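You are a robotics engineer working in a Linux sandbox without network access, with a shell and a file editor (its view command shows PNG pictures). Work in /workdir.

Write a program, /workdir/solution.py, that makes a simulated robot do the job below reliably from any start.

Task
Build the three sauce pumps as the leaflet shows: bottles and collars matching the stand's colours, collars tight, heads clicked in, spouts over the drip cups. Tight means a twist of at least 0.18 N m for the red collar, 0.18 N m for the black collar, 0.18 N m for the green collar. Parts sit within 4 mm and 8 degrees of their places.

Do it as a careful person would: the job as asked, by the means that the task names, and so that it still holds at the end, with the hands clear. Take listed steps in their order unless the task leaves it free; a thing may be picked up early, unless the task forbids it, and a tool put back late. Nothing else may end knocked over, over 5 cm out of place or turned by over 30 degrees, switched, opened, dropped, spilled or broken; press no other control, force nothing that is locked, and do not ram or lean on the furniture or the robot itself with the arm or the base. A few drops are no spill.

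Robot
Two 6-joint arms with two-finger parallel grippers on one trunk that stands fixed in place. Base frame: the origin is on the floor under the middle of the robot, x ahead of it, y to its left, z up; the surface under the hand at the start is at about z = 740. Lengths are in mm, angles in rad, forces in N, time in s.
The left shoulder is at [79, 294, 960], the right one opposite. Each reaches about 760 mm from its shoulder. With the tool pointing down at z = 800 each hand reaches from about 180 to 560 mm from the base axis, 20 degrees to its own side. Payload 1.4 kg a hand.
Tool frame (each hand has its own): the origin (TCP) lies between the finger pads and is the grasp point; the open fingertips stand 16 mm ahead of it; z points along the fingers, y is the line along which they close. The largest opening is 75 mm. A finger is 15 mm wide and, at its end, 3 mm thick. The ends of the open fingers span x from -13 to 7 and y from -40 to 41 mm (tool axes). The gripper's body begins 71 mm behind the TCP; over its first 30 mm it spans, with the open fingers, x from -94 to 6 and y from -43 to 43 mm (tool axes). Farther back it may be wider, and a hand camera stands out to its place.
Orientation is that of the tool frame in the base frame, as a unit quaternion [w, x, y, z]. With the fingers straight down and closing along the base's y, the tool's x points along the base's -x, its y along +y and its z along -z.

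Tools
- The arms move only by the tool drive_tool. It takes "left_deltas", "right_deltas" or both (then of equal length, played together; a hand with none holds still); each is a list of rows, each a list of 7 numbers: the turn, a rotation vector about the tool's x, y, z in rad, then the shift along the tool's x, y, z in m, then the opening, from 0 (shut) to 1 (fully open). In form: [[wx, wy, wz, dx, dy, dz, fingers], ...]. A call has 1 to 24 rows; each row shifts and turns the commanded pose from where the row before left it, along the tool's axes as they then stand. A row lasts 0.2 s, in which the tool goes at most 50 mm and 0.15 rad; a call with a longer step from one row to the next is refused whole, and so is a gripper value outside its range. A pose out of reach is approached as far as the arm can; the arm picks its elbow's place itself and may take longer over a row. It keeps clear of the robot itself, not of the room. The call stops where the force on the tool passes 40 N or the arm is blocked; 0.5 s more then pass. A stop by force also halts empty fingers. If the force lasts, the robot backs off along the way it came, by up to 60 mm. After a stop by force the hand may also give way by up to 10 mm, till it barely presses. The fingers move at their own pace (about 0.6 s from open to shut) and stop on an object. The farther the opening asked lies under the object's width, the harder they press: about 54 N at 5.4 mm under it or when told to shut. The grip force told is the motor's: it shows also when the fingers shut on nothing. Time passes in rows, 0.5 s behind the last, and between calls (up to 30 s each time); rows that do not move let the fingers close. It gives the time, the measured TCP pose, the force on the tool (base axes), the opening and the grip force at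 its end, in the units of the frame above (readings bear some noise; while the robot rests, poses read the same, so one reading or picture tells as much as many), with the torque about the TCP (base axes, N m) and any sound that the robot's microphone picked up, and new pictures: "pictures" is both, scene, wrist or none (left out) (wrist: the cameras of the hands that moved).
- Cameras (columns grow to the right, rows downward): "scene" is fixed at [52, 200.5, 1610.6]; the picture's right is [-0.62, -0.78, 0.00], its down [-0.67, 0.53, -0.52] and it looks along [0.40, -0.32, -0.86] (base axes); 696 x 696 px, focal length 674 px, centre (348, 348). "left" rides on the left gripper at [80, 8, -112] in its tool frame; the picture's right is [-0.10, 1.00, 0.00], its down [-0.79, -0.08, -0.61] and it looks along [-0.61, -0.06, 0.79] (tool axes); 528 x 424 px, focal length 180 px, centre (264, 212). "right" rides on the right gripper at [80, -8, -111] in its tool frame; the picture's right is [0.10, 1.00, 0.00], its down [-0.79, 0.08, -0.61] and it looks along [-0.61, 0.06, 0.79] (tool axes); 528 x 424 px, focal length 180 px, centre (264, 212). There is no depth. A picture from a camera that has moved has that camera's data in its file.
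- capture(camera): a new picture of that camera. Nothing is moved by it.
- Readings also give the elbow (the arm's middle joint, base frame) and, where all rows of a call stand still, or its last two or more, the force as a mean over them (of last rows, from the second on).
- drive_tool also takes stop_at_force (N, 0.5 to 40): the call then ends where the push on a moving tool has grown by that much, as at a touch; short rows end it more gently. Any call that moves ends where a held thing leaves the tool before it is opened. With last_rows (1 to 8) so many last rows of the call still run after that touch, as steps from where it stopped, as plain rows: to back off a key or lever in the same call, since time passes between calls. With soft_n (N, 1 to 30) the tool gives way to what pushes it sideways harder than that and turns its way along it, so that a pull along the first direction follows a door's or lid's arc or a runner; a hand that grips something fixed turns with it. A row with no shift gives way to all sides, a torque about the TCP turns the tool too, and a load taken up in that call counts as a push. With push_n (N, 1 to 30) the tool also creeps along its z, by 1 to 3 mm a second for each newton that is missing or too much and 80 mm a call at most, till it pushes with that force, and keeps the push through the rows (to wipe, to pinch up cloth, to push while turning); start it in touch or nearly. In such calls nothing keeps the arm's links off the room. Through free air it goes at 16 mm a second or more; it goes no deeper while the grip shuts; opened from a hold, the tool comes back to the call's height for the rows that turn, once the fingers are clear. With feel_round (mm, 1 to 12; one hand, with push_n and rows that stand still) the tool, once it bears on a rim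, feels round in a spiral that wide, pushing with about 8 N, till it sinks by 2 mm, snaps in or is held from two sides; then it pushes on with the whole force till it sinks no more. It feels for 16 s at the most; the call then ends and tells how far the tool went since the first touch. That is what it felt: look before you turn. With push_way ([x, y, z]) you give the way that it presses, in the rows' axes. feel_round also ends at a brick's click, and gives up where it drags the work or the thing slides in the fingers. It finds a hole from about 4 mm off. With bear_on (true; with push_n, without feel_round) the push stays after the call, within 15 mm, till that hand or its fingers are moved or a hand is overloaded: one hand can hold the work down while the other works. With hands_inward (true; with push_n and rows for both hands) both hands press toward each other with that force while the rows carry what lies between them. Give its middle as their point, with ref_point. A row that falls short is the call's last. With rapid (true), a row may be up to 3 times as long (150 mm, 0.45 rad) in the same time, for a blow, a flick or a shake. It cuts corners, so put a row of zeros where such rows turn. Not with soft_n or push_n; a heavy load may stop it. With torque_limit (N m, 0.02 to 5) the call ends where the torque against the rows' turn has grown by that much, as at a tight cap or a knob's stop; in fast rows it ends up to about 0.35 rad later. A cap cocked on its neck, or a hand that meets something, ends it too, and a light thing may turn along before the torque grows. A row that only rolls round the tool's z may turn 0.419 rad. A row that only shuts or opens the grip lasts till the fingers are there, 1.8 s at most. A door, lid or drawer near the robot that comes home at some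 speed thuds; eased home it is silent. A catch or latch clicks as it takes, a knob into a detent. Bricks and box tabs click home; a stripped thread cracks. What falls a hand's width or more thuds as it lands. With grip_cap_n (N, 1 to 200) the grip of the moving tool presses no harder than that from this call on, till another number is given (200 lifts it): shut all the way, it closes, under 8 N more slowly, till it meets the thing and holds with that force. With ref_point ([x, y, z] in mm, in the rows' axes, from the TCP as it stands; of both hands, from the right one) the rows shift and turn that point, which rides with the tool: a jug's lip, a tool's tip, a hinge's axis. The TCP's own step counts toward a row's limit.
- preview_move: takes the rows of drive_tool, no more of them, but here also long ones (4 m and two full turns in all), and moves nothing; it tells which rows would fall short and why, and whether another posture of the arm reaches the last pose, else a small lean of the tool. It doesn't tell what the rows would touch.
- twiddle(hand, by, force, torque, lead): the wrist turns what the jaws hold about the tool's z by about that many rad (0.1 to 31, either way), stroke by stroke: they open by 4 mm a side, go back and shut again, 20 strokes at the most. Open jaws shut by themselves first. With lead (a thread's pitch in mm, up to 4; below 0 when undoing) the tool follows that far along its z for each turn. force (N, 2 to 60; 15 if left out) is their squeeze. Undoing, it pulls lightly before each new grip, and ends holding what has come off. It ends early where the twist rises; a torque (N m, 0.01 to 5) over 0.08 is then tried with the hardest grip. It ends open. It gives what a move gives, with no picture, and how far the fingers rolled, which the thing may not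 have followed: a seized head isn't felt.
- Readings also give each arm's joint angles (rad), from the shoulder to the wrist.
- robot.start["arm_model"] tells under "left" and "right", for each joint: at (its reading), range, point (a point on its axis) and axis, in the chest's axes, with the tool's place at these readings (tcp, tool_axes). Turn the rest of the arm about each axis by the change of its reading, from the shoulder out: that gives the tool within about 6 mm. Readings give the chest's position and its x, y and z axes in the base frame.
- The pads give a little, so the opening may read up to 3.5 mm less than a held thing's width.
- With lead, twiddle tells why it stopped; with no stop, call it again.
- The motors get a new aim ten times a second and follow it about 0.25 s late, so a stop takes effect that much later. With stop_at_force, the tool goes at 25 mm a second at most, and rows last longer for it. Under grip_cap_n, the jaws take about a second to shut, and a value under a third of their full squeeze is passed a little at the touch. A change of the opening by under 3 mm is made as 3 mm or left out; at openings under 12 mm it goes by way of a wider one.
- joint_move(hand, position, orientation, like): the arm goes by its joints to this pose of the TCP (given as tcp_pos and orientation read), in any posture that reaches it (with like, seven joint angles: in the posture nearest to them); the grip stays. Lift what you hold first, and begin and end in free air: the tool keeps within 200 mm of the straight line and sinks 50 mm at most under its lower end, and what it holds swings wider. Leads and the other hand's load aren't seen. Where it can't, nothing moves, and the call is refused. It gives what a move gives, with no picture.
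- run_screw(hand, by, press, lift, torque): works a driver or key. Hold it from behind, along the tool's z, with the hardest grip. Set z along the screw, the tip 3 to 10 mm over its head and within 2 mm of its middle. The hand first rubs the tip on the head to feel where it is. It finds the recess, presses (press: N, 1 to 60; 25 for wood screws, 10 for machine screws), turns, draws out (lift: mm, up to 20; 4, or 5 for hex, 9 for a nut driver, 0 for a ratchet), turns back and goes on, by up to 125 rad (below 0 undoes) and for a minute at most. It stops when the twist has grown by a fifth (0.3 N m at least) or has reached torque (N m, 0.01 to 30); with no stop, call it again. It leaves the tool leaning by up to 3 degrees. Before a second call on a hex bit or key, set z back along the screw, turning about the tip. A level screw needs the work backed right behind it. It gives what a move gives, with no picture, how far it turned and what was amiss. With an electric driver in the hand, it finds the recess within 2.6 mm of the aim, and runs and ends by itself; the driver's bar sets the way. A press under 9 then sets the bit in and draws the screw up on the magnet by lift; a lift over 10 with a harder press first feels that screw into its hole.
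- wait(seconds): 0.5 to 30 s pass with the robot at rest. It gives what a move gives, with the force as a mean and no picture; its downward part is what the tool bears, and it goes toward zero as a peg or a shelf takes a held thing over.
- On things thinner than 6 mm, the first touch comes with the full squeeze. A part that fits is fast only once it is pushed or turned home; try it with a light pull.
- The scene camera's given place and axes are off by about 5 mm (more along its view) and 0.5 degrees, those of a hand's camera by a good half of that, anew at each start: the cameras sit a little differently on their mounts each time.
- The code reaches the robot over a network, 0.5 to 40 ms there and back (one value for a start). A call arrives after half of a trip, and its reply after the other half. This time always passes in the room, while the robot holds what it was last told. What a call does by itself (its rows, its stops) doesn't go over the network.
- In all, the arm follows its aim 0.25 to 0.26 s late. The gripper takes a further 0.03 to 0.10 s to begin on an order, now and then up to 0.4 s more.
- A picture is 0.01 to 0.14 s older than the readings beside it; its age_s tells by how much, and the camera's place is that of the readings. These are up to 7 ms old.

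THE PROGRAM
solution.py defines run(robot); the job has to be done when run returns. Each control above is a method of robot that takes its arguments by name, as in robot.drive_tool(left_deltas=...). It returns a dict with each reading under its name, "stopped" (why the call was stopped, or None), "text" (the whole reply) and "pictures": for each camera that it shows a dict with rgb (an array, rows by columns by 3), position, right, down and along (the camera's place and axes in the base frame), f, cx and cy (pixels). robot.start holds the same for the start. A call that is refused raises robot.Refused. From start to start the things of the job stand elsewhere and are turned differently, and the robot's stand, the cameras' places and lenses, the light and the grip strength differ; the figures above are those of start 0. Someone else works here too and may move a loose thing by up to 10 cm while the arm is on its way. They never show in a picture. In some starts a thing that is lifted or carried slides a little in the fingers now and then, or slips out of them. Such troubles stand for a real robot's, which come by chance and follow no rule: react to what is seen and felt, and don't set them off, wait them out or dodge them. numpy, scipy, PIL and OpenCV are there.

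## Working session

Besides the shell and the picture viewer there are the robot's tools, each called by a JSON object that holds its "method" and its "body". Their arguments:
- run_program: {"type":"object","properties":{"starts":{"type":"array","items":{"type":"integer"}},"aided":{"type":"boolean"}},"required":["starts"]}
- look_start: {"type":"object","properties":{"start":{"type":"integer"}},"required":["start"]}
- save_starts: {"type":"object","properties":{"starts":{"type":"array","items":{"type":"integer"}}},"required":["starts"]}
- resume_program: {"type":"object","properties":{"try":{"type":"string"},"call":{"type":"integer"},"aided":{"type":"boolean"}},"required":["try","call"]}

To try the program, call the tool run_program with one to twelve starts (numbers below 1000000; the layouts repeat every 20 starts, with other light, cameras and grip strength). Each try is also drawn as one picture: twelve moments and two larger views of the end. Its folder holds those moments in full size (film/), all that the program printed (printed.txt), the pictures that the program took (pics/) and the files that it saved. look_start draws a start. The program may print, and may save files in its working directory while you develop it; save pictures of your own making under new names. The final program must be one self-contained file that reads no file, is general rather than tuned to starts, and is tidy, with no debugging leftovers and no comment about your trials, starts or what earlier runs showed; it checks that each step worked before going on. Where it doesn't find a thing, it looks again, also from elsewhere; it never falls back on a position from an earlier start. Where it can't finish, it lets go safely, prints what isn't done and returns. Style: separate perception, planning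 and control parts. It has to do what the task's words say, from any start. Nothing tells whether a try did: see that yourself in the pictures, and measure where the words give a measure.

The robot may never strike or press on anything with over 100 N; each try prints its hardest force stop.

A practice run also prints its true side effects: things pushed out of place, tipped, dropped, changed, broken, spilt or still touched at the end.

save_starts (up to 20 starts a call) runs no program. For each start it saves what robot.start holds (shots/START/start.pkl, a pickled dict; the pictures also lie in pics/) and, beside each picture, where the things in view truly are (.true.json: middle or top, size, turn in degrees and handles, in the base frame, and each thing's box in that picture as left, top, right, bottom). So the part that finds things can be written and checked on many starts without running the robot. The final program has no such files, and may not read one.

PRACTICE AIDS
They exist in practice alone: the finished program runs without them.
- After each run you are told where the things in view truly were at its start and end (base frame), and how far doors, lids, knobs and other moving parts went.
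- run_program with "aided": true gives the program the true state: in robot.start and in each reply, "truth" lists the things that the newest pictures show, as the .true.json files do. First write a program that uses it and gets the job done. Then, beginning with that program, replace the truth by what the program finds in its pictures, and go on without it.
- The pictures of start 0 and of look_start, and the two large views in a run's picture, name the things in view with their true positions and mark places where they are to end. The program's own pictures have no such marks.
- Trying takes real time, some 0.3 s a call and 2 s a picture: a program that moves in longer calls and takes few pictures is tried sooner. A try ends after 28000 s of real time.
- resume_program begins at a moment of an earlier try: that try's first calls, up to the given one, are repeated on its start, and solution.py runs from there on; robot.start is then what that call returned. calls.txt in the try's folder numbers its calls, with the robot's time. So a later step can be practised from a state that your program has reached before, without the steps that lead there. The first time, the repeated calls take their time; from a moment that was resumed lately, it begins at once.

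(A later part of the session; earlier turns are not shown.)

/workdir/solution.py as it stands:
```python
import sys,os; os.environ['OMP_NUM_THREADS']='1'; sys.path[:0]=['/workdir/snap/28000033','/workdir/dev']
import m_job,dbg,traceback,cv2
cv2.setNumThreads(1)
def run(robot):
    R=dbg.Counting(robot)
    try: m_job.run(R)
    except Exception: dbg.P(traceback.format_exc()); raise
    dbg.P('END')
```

```bash
cd /workdir && sleep 45; cat /tmp/det.out; cat src/h_grasps.py
```

```text
 3 MISSING tube; rejected tube [-41.  35.  19.] 0.80 0.25; tube [-49. -39.  20.] 0.65 0.21; tube [-19. -29.  19.] 0.67 0.22
 3 spring        [ 180. -318.   -3.] tilt   90 | err  73.1 tilt   0 of 3 | merit 1.23 sup 0.32 n 121
 6 green bottle  [208. 295.  18.] tilt   90 | err  25.1 tilt  90 of 1 | merit 1.12 sup 0.36 n 512
 6 red collar    [ 77. 335.  21.] tilt   90 | err  17.6 tilt   0 of 1 | merit 1.21 sup 0.37 n 265
 7 spring        [222. 119.  -3.] tilt   90 | err 254.6 tilt   0 of 3 | merit 1.38 sup 0.42 n 115
 8 drip cup      [-169.  229.    7.] tilt   23 | err   4.0 tilt  32 of 3 | merit 1.18 sup 0.44 n 296
 8 tube          [ 163. -168.   11.] tilt   83 | err   6.4 tilt  89 of 3 | merit 1.55 sup 0.58 n 317
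12 MISSING head; rejected head [-16.  -9.  17.] 0.96 0.29; head [-156. -223.  -11.] 0.28 0.28; head [-143. -195.    6.] 0.75 0.32
17 MISSING tube; rejected tube [-40.  33.  18.] 0.79 0.26; tube [-221.  356.   49.] 0.35 0.13; tube [ 151. -339.   59.] 0.58 0.30
19 MISSING head; rejected head [-25.  24.  17.] 0.90 0.24; head [-33. -35.  17.] 0.92 0.26; head [-147.  -60.   21.] 0.75 0.26
from g_paths import *

# ======================================================================================================================
# Planning: how a part is taken, and by way of which resting places it gets to its goal
# ======================================================================================================================

PAD_X, FINGER_ROOM, WAYS_IN = -1.0, 6.0, np.array([40.0, 52, 65, 80, 95, 115])
REGRASP_COST, AWKWARD_COST, NO_WAY = 4.0, 16.0, 1e3
MOST_SKEW, DEEPEST = 28 * DEG, 13.0


@dataclass
class Grips:
    """A table of grips: the tool's pose in the part's frame, the width between the pads, and what speaks against it."""
    tools: np.ndarray
    widths: np.ndarray
    costs: np.ndarray
    sites: np.ndarray


def grip_sites(kind):
    """Places to pinch: the point, the closing directions, the width there and a cost."""
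    def around(axis, count, span):
        return list(rot_about(axis, np.arange(count) * span / count) @ (EY if axis is not EY else EX))

    if kind.name == "drip cup":
        return [(on_axis(CUP_HEIGHT - 1), [EY], 2 * CUP_RADIUS, 0)]
    if kind.name == "bottle":
        return [(on_axis(z), [EY], 2 * BOTTLE_HALF, cost) for z, cost in ((68, 0), (54, 0.2), (36, 0.4))] + [
            (on_axis(BOTTLE_HEIGHT - 7), around(EZ, 6, np.pi / 2), 2 * NECK_RADIUS, 0.8)]
    if kind.name == "tube":
        return [(on_axis(z), [EY], 2 * TUBE_RADIUS, cost) for z, cost in ((106, 0), (111, 0.1), (115, 0.5), (80, 0.3))
                ] + [(on_axis(z), [EY], 8, cost) for z, cost in ((48, 1.0), (30, 1.5), (12, 2.0))]
    if kind.name == "collar":
        return [(on_axis(z), [EY], 2 * COLLAR_RADIUS, cost) for z, cost in ((9, 0), (12, 0.6))]
    if kind.name == "spring":
        return [(on_axis(z), [EY], 2 * SPRING_RADIUS, cost) for z, cost in ((28, 0), (22, 0.1), (32, 0.5))]
    knob, spout = on_axis((STEM_HEIGHT + HEAD_HEIGHT) / 2), SPOUT_BEND - SPOUT_ROOT
    return ([(knob + z * EZ, around(EZ, 24, 2 * np.pi), 2 * KNOB_RADIUS, cost) for z, cost in ((1, 0), (-5, 0.6))] +
            [(knob + 10.5 * way, [EZ, -EZ], HEAD_HEIGHT - STEM_HEIGHT, 1.2) for way in (EY, -EY, -EX)] +
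            [(SPOUT_ROOT + t * spout, around(unit(spout), 16, 2 * np.pi), 2 * SPOUT_RADIUS, cost)
             for t, cost in ((0.37, 0.6), (0.62, 1.4))] +
            [(on_axis(16), around(EZ, 12, 2 * np.pi), 2 * STEM_RADIUS, 1.0)])


def misses(kind, tools, points):
    """For each tool pose in a part's frame: whether these points on the hand stay out of the part."""
    placed = apply(tools, points)
    return kind.shape.distance(placed.reshape(-1, 3), 1).reshape(placed.shape[:2]).min(1) > -0.3


def make_grips(kind):
    rows = []
    for site, closings, width, cost in grip_sites(kind):
        for closing, (depth, extra) in itertools.product(closings, ((3, 0), (7, 0.1), (10.5, 0.4), (12.5, 1.2))):
            start = -EZ if abs(closing[2]) < 0.9 else EY
            axes = rot_about(closing, np.arange(24 if kind.turns == 1 else 36) * (15 if kind.turns == 1 else 10) * DEG)
            axes = axes @ axes_from(start - closing * (start @ closing), closing)
            tools = frame(axes, site - axes @ (PAD_X, 0, depth))
            tools = tools[misses(kind, tools, np.vstack([GRIPPER.points(width + 0.5), GRIPPER.finger_points(width + 5)]))]
            fingers = np.vstack([GRIPPER.finger_points(width + gap) for gap in (1, 6, 12)])
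            risks = sum(0.8 * ~misses(kind, tools @ shift(error), fingers) for error in 3 * np.array([EX, -EX, EZ]))
            rows += [(tool, width, cost + extra + risk, site) for tool, risk in zip(tools, risks)]
    return Grips(*map(np.array, zip(*rows)))


GRIP_TABLES = {}


def grips_of(kind):
    if kind.name not in GRIP_TABLES:
        GRIP_TABLES[kind.name] = make_grips(kind)
    return GRIP_TABLES[kind.name]


def symmetries(kind):
    """The motions in a part's own frame that leave it looking the same."""
    count = kind.turns or 30
    turns = upright(np.zeros(3), np.arange(count) * 2 * np.pi / count)
    flip = frame(rot(np.pi * EX), on_axis(SPRING_HEIGHT))
    return np.concatenate([turns, turns @ flip]) if kind is SPRING else turns


@dataclass(eq=False)
class Berth:
    """A pose at which a part lies or may be let go; the straight way down to it is lift long.

    Where something guides the part, this way is the only one. An open berth is a free place on the board.
    """
    pose: np.ndarray
    lift: float = 25.0
    cost: float = 0.0
    guided: bool = False
    open: bool = False


@dataclass
class Hold:
    """One way to take a part from a berth or to leave it there.

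    closing is the direction in the part that the pads will draw into line with themselves.
    """
    arm: ArmState
    berth: Berth
    tool: np.ndarray
    part_pose: np.ndarray
    width: float
    site: np.ndarray
    closing: np.ndarray
    hand_way: np.ndarray = None
    part_way: np.ndarray = None
    opening: float = 0.0


def posture_cost(arm, tools):
    q, room = arm.model.solve(tools)
    return np.where(room > 0.03, 1.5 * (1 - ramp(room, 0.03, 0.3)) ** 2, NO_WAY), q


def crowding(clearance):
    return np.where(clearance > 0.6, 1.5 * (1 - ramp(clearance, 0.6, 5)) ** 2, NO_WAY)


class Table:
    """What each grip costs one arm at one berth, for each of the part's symmetries."""

    def __init__(self, router, arm, berth, grips):
        self.router, self.arm, self.berth, self.grips = router, arm, berth, grips
        self.part_poses = berth.pose @ router.symmetries
        self.costs = np.full((len(grips.tools), len(self.part_poses)), NO_WAY)
        grip, turn = np.nonzero(router.above_ground(berth, grips, self.part_poses))
        tools = self.part_poses[turn] @ grips.tools[grip]
        if len(tools):
            here, _ = posture_cost(arm, tools)
            above, _ = posture_cost(arm, shift(berth.lift * EZ) @ tools)
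            slant = 1 + tools[:, 2, 2]
            hooked = 8 * ramp(np.abs(tools[:, 2, 1]), 0.25, 0.6) * berth.guided
            self.costs[grip, turn] = (here + 0.5 * above + berth.cost + 1.2 * slant + hooked + router.bad_memories(tools)
                                      + 0.8 * np.maximum(-tools[:, 2, 0], 0))
        self.screened, self.holds = np.zeros(self.costs.shape, bool), {}

    def best(self):
        return self.costs.min(1)

    def screen(self, grip, turn, rank):
        """Brings the room about the hand into the cost of a grip and of its rivals; rank is each one's cost elsewhere."""
        if not self.screened[grip, turn]:
            total = np.where(self.screened, np.inf, self.costs + rank[:, None])
            total[grip, turn] = -1
            batch = np.argsort(total, axis=None)[:150]
            grips, turns = np.unravel_index(batch[total.ravel()[batch] < NO_WAY], total.shape)
            tools = self.part_poses[turns] @ self.grips.tools[grips]
            self.costs[grips, turns] += crowding(self.router.hand_clearance(tools, self.grips.widths[grips] + 5))
            self.screened[grips, turns] = True

    def hold(self, grip, turn):
        """Works out the ways to and from a grip, and brings them into its cost."""
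        if (grip, turn) not in self.holds:
            pose = self.part_poses[turn]
            tool = pose @ self.grips.tools[grip]
            hold = Hold(self.arm, self.berth, tool, pose, self.grips.widths[grip], apply(pose, self.grips.sites[grip]),
                        tool[:3, 1])
            self.costs[grip, turn] += self.router.find_ways(hold)
            self.holds[grip, turn] = hold
        return self.holds[grip, turn]


def skewed_width(width, tools, closings):
    """How wide a part is for pads that stand askew to it."""
    return width + 14 * np.sin(angle_between(tools[..., :3, 1], closings))


def hand_points(tools, openings):
    """Points on the hand at tool poses, each with its own opening."""
    side = np.zeros((len(GRIPPER.points(0)), 3))
    side[:2 * len(GRIPPER.finger_skin), 1] = np.repeat([0.5, -0.5], len(GRIPPER.finger_skin))
    local = GRIPPER.points(0) + np.reshape(openings, (-1, 1, 1)) * side
    return local @ np.swapaxes(tools[:, :3, :3], 1, 2) + tools[:, None, :3, 3]


def hand_clearances(tools, openings, bodies, ridges, bulk=3.0):
    """The room about the hand at tool poses. Its body, which lies farther from the tool's point, needs bulk more."""
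    points = hand_points(tools, openings)
    thicker = np.where(np.arange(points.shape[1]) < 2 * len(GRIPPER.finger_skin), 0, bulk)
    room = (clearances(points, bodies, 9) - thicker).min(1)
    free = room > 0
    if free.any():
        openings = np.broadcast_to(openings, len(tools))[free]
        room[free] = np.minimum(room[free], ridge_clearances(tools[free], openings, ridges, 9, bulk - 1) - 1)
    return room


class Router:
    """Plans the grips and resting places by which one part gets to one of its goals.

    It shuns the tool poses that have failed. It plans as if the parts that it is ignoring were gone, and as if the
    foreseen bodies were there.
    """

    def __init__(self, world, part, goals, random, failed=(), ignoring=(), foreseen=()):
        self.world, self.part, self.kind, self.goals, self.random = world, part, part.kind, goals, random
        self.failed, self.dead_ends = failed, []
        self.grips, self.symmetries = grips_of(part.kind), symmetries(part.kind)
        self.bodies = world.bodies([part, *ignoring]) + list(foreseen)
        self.ridges = ridges_of(self.bodies)
        self.loose = [b for b in self.bodies if isinstance(b, Part) and b.station is None]
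        self.firm = [b for b in self.bodies if b not in self.loose]
        self.tables, self.ground_cache, self.stops = {}, {}, []

    def above_ground(self, berth, grips, part_poses):
        """Which grips keep the hand's outermost points above the part's own lowest level."""
        floor = 0.0 if berth.open else TABLE_Z
        key = (id(grips), *np.round(berth.pose[2, :3], 3), round(berth.pose[2, 3] - floor, 1))
        if key not in self.ground_cache:
            up = np.einsum("sj,gjk->gsk", part_poses[:, 2], grips.tools)
            lowest = (up[..., :3] @ GRIPPER.extremes.T).min(-1) + up[..., 3]
            tips = up[..., 3] + up[..., 2] * FINGERTIP - np.abs(up[..., 1]) * (grips.widths[:, None] / 2 + 5)
            self.ground_cache[key] = np.minimum(lowest, tips) > floor + 0.5
        return self.ground_cache[key]

    def bad_memories(self, tools):
        """What it costs that these tool poses are like ones that have failed, or that lead nowhere."""
        def likeness(others, turn, way):
            return sum(np.exp(-norm(pose_step(other, tools) / np.repeat([turn, way], 3)) ** 2) for other in others)

        return 2.5 * likeness(self.failed, 0.35, 15) + 30 * likeness(self.dead_ends, 0.5, 40)

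    def hand_clearance(self, tools, openings):
        return hand_clearances(tools, openings, self.bodies, self.ridges)

    def find_ways(self, hold):
        """Fills in how the open hand and the held part come and go; gives what that adds to the cost."""
        back, own = -hold.tool[:3, 2], Body(self.kind.shape, hold.part_pose)
        steps = np.array([0, 0.1, 0.25, 0.45, 0.7, 1])[:, None]

        def along(way, shares):
            tools = shift(shares * way) @ hold.tool
            posture, q = posture_cost(hold.arm, tools)
            return tools, posture.max() + crowding(link_clearances(hold.arm, q[[0, -1]], self.bodies, 15).min() - 6)

        def far_enough(direction):
            """The shortest way after which the hand may open, shut or rise without meeting the part."""
            for way in WAYS_IN[:, None] * direction:
                tools = shift(way + np.outer((0, 0, 0, 15, 30, 45), EZ)) @ hold.tool
                if own.distance(hand_points(tools, (0, 25, 50, *[span + 10] * 3)).reshape(-1, 3), 12).min() > 10:
                    return [way]
            return []

        options, span = [], skewed_width(hold.width, hold.tool, hold.closing)
        for way, room in itertools.product(sum(map(far_enough, unit([back, back + EZ, EZ])), []), (FINGER_ROOM, 3)):
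            opening = min(span + 2 * room, MAX_OPENING)
            tools, cost = along(way, steps)
            if cost < NO_WAY:
                cost += crowding(self.hand_clearance(tools, opening).min() + 0.5) + 0.1 * (FINGER_ROOM - room)
                cost += crowding(own.distance(hand_points(tools, opening).reshape(-1, 3), 9).min() + 1.5)
                options.append((cost, way, opening))
        hand_cost, hold.hand_way, hold.opening = min(options, key=lambda option: option[0], default=(NO_WAY, None, 0))
        if hand_cost >= NO_WAY:
            return NO_WAY
        options, skin = [], apply(hold.part_pose, self.kind.skin)
        for extra, way in self.part_ways(hold):
            shares = np.linspace(0, 1, int(norm(way) / 7) + 2)[:, None]
            tools, cost = along(way, shares)
            room = self.hand_clearance(tools, hold.width) if cost < NO_WAY else np.zeros(1)
            if room.min() > 0.3:
                cost += max(min(room[0], 5) - room.min(), 0)
                if not hold.berth.guided:
                    swept = skin + (shares * way)[:, None]
                    firm, loose = (clearances(swept, bodies, 8).min(1) for bodies in (self.firm, self.loose))
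                    cost += NO_WAY * (firm.min() < min(firm[0], 0) - 1.5 or firm[-1] < 4)
                    cost += 0.4 * np.clip(min(loose[0], 0) - 1 - loose.min(), 0, 6) + max(8 - firm[3:].min(), 0)
                options.append((cost + extra, way))
                if cost < 0.5:
                    break
        part_cost, hold.part_way = min(options, key=lambda option: option[0], default=(NO_WAY, None))
        return 0.3 * (hand_cost + part_cost) if part_cost < NO_WAY else NO_WAY

    def part_ways(self, hold):
        yield 0, hold.berth.lift * EZ
        if not hold.berth.guided and not hold.berth.open:
            sideways = circle_points(np.zeros(3), EZ, 1, 10)[0]
            yield 1, 45 * unit(EZ - hold.tool[:3, 2])
            yield 2, 22 * unit(EZ - hold.tool[:3, 2])
            yield 2, 18 * EZ
            for length, rise in ((45, 30), (70, 22), (110, 22)):
                for way in sideways[np.argsort(sideways[:, 0])]:
                    yield 1.5 + length / 50, length * way + rise * EZ

    def table(self, arm, berth, grips):
        if (arm, berth, id(grips)) not in self.tables:
            self.tables[arm, berth, id(grips)] = Table(self, arm, berth, grips)
        return self.tables[arm, berth, id(grips)]

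    def free_places(self, count, farthest=125):
        """Berths on the board at which the part may be put down."""
        rests = [up for up in self.kind.rests if up[2] > -0.9 or self.kind.turns == 1]
        rests = [up for up in rests if up[2] < 0.9 or self.kind.name not in ("tube", "head")]
        if self.part.pose[2, 2] > {"collar": -0.7, "bottle": 0.7}.get(self.kind.name, 2):
            rests = rests[:1]
        spots = np.c_[self.random.uniform((-135, -335), (farthest, 335), (1500, 2)), np.zeros(1500)]
        spots = spots[ground(spots) == 0]
        turns = rot_about(EZ, self.random.uniform(0, 2 * np.pi, len(spots))) @ np.array(
            [rot_between(up, EZ) if up[2] > -0.9 else rot(np.pi * EX) for up in rests])[np.arange(len(spots)) % len(rests)]
        poses = frame(turns, spots - turns @ self.kind.shape.centre)
        corners = apply(poses, self.kind.corners)
        poses = shift(-corners[..., 2].min(1)[:, None] * EZ) @ poses
        poses = poses[(np.abs(corners[..., :2]) < BOARD_HALF - 8).all((1, 2))]
        outline = apply(poses, self.kind.skin[::4])
        room = np.minimum.reduce([body.distance(outline.reshape(-1, 3), 40) for body in self.bodies[1:]])
        room = room.reshape(len(poses), -1).min(1)
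        unsteady = 1.5 * (poses[:, 2, 2] < -0.9) + 2.5 * (poses[:, 2, 2] < 0.9) * (self.kind is SPRING)
        return [Berth(poses[k], cost=0.02 * (40 - room[k]) + unsteady[k], open=True)
                for k in np.argsort(-room * self.random.uniform(0.6, 1, len(room)))[:count] if room[k] > 8]

    def _cheapest(self, grips, arms, first):
        """The cheapest chain of (table, grip, each grip's cost elsewhere) as far as the tables know, and its cost."""
        def lowest(entries):
            costs = np.array([cost for cost, _ in entries])
            return costs.min(0), [entries[k][1] for k in costs.argmin(0)]

        def onward(arm, table_of, stop_costs):
            entries = [(table_of(goal).best(), (goal, None)) for goal in self.goals]
            entries += [(table_of(stop).best() + cost, (stop, rest)) for stop, (cost, rest) in stop_costs.items()]
            return lowest(entries)

        def leaving(berth, ahead):
            options = []
            for arm, (cost, links) in ahead.items():
                rank = cost + self.grips.costs
                total = self.table(arm, berth, self.grips).best() + rank
                options.append((total.min(), arm, total.argmin(), rank, links[total.argmin()]))
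            return min(options, key=lambda option: option[0])

        def chain(berth, option):
            _, arm, grip, rank, link = option
            taken = self.table(arm, berth, self.grips)
            return [(taken, grip, rank)] + arrival(arm, self.grips, grip, link, taken.best() + self.grips.costs)

        def arrival(arm, table, grip, link, rank):
            berth, rest = link
            return [(self.table(arm, berth, table), grip, rank)] + (chain(berth, rest) if rest else [])

        stop_costs, earlier = {}, {}
        for _ in range(3 if self.stops else 1 if first else 0):
            ahead = {arm: onward(arm, lambda b: self.table(arm, b, self.grips), stop_costs) for arm in self.world.arms}
            earlier, stop_costs = stop_costs, {}
            for stop in self.stops:
                option = leaving(stop, ahead)
                stop_costs[stop] = (option[0] + REGRASP_COST, option)
        if first:
            option = leaving(first, {arm: ahead[arm] for arm in arms})
            return option[0], chain(first, option)
        cost, links = onward(arms[0], lambda b: self.table(arms[0], b, grips), earlier)
        return cost[0], arrival(arms[0], grips, 0, links[0], np.zeros(1))

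    def _search(self, grips, arms, first, limit):
        """Looks into the most promising chains one by one, till none promises to be much cheaper than the best."""
        best, best_holds = NO_WAY, []
        for count in range(limit):
            cost, chain = self._cheapest(grips, arms, first)
            if cost >= min(best - 0.05 - 0.01 * count, NO_WAY - 1):
                break
            links = [(table, grip, table.costs[grip].argmin(), rank) for table, grip, rank in chain]
            elsewhere = cost - sum(table.costs[grip, turn] for table, grip, turn, _ in links)

            def total():
                return elsewhere + sum(table.costs[grip, turn] for table, grip, turn, _ in links)

            for table, grip, turn, rank in links:
                if total() < cost + 1:
                    table.screen(grip, turn, rank)
            if total() < cost + 1:
                holds = [table.hold(grip, turn) for table, grip, turn, _ in links if total() < best]
                if total() < best:
                    best, best_holds = total(), holds
        return best, best_holds

    def _plan(self, grips, arms, first):
        best = self._search(grips, arms, first, 150)
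        if best[0] > REGRASP_COST + 3 and not self.goals[0].open:
            if best[0] >= NO_WAY or not self.stops:
                self.stops += self.free_places(60)
            best = min(best, self._search(grips, arms, first, 400), key=lambda result: result[0])
        return best

    def _breed(self, arm, berth):
        """Holds for a tight spot, with their merits: grips of the table that are turned and shifted bit by bit to fit."""
        random, count = self.random, 12000
        grip = random.integers(len(self.grips.tools), size=count)
        poses = berth.pose @ random.choice(self.symmetries, count)
        plain, widths = poses @ self.grips.tools[grip], self.grips.widths[grip]
        sites = (poses @ shift(self.grips.sites[grip]))[:, :3, 3]
        depths = np.sum((sites - plain[:, :3, 3]) * plain[:, :3, 2], -1)
        low, high = np.array([*[-MOST_SKEW] * 3, -4, 0, 3]), np.array([*[MOST_SKEW] * 3, 3, 0, DEEPEST])

        def tools_of(k, genes):
            return frame(plain[k, :3, :3] @ rot(genes[:, :3]), sites[k]) @ shift(-genes[:, 3:])

        def judge(k, genes):
            tools = tools_of(k, genes)
            (q, room), openings = arm.model.solve(tools), skewed_width(widths[k], tools, plain[k, :3, 1]) + 7
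            points, skew = hand_points(tools, openings), angle_between(tools[:, :3, 1], plain[k, :3, 1])
            around = clearances(points, self.bodies, 6)
            own = self.part.distance(points.reshape(-1, 3), 6).reshape(len(k), -1).min(1)
            free = np.min([around.min(1), ridge_clearances(tools, openings, self.ridges, 6) - 1, 2 * own,
                           link_clearances(arm, q, self.bodies, 15) - 6, 100 * (room - 0.025)], 0)
            return (free - 0.004 * np.maximum(3 - around, 0).sum(1) - 8 * skew ** 2 - 9 * (skew > MOST_SKEW)
                    - 0.4 * self.grips.costs[grip[k]] - 0.5 * self.bad_memories(tools))

        genes = np.c_[random.normal(0, 0.12, (count, 3)), np.full(count, PAD_X), np.zeros(count), depths]
        tools = tools_of(np.arange(count), genes)
        k = np.flatnonzero((arm.model.solve(tools)[1] > -0.04) & (apply(tools, GRIPPER.extremes)[..., 2].min(1) > -16))[:700]
        if not len(k):
            return []
        genes, merits = genes[k], judge(k, genes[k])
        for age, survivors in enumerate(np.repeat((48, 30, 18), 6)):
            best = np.argsort(-merits)[:survivors]
            k, genes, merits = k[best], genes[best], merits[best]
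            young = np.clip(genes + 0.89 ** age * random.normal(0, (0.12, 0.12, 0.12, 2, 0, 2), (5, len(k), 6)), low, high)
            rivals = np.vstack([merits, judge(np.tile(k, 5), young.reshape(-1, 6)).reshape(5, -1)])
            genes, merits = np.vstack([genes[None], young])[rivals.argmax(0), np.arange(len(k))], rivals.max(0)
        return [(merit, Hold(arm, berth, tool, poses[j], widths[j], sites[j], plain[j, :3, 1]))
                for merit, j, tool in zip(merits, k, tools_of(k, genes)) if merit > -4]

    def _snatch(self, berth):
        """The cost and the one hold that gets the part out of a tight spot, wherever it goes from there."""
        bred = [entry for arm in self.world.arms for entry in self._breed(arm, berth)]
        return min([(AWKWARD_COST - merit + self.find_ways(hold), [hold]) for merit, hold in bred] + [(NO_WAY, [])],
                   key=lambda plan: plan[0])

    def aim_at_free_places(self, away_from=None):
        """Takes for its goals the free places on the near half of the board, those near a point aside."""
        self.goals = [place for place in self.free_places(90, 20)
                      if away_from is None or norm(place.pose[:3, 3] - away_from) > 130][:50]
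        return self

    def cost_of_taking(self):
        """What it costs to lift the part from where it lies, wherever it is to go."""
        berth = berth_of(self.part)
        self.goals = [berth]
        return self._search(self.grips, self.world.arms, berth, 150)[0] / 2

    def _leads_out(self, hold):
        """Whether the hand, once it has lifted the part, can get it out into the open."""
        arm = copy.copy(hold.arm)
        arm.held, arm.in_hand, arm.opening = self.part, inverse(hold.tool) @ hold.part_pose, hold.width
        arm.q = arm.readings_for(shift(hold.part_way) @ hold.tool)
        return bool(plan_path(Space(arm, self.bodies), HOME))

    def plan_taking(self):
        """The cost and the holds, taking and leaving by turns, from where the part lies."""
        berth = berth_of(self.part)
        for _ in range(4):
            cost, holds = self._plan(self.grips, self.world.arms, berth)
            if cost >= AWKWARD_COST:
                cost, holds = min((cost, holds), self._snatch(berth), key=lambda plan: plan[0])
            if not holds or self._leads_out(holds[0]):
                return cost, holds
            P('  dead end', describe(holds[0]))  #dbg
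            self.dead_ends.append(holds[0].tool)
            self.tables.clear()
        return NO_WAY, []

    def plan_leaving(self, arm):
        """The same for a part that the arm holds already. If the fingers are in the way, it is let go from higher up."""
        held = Grips(inverse(arm.in_hand)[None], np.array([arm.opening + 1]), np.zeros(1), arm.site[None])
        plan = self._plan(held, [arm], None)
        places = self.goals if self.goals[0].open else self.stops
        for rise in (6, 14, 30):
            if not plan[1]:
                places += [replace(place, pose=shift(rise * EZ) @ place.pose, cost=place.cost + rise / 2)
                           for place in self.free_places(40, 20 if self.goals[0].open else 125)]
                plan = self._search(held, [arm], None, 200)
        return plan


def berth_of(part):
    """Where a part lies, and how far it has to go straight up to be free."""
    axis = apply(part.pose, np.outer(np.linspace(0, part.shape.corners[:, 2].max(), 12), EZ))
    holder = {TUBE: (RACK_X, RACK_TOP), SPRING: (PEG_X, PEG_TOP), HEAD: (SOCKET_X, SOCKET_TOP)}.get(part.kind)
    if holder and abs(part.pose[2, 2]) > 0.85:
        x, top = holder
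        if any(((norm(axis[:, :2] - (x, y)) < 8) & (np.abs(axis[:, 2] - top) < 8)).any() for y in HOLDER_YS):
            return Berth(part.pose, top + 14 - axis[:, 2].min(), guided=True)
    if any(norm(part.middle[:2] - (POCKET_X, y)) < 30 for y in STATION_Y.values()):
        lowest = apply(part.pose, part.kind.corners)[:, 2].min()
        return Berth(part.pose, max(FITTINGS[part.kind.name].mouth + 14 - lowest, 25), guided=True)
    return Berth(part.pose, 45.0)
```

```bash
cd /workdir && python dev/mk.py dev && cat solution.py
```

```text
import sys,os; os.environ['OMP_NUM_THREADS']='1'; sys.path[:0]=['/workdir/snap/28005813','/workdir/dev']
import m_job,dbg,traceback,cv2
cv2.setNumThreads(1)
def run(robot):
    R=dbg.Counting(robot)
    try: m_job.run(R)
    except Exception: dbg.P(traceback.format_exc()); raise
    dbg.P('END')
```

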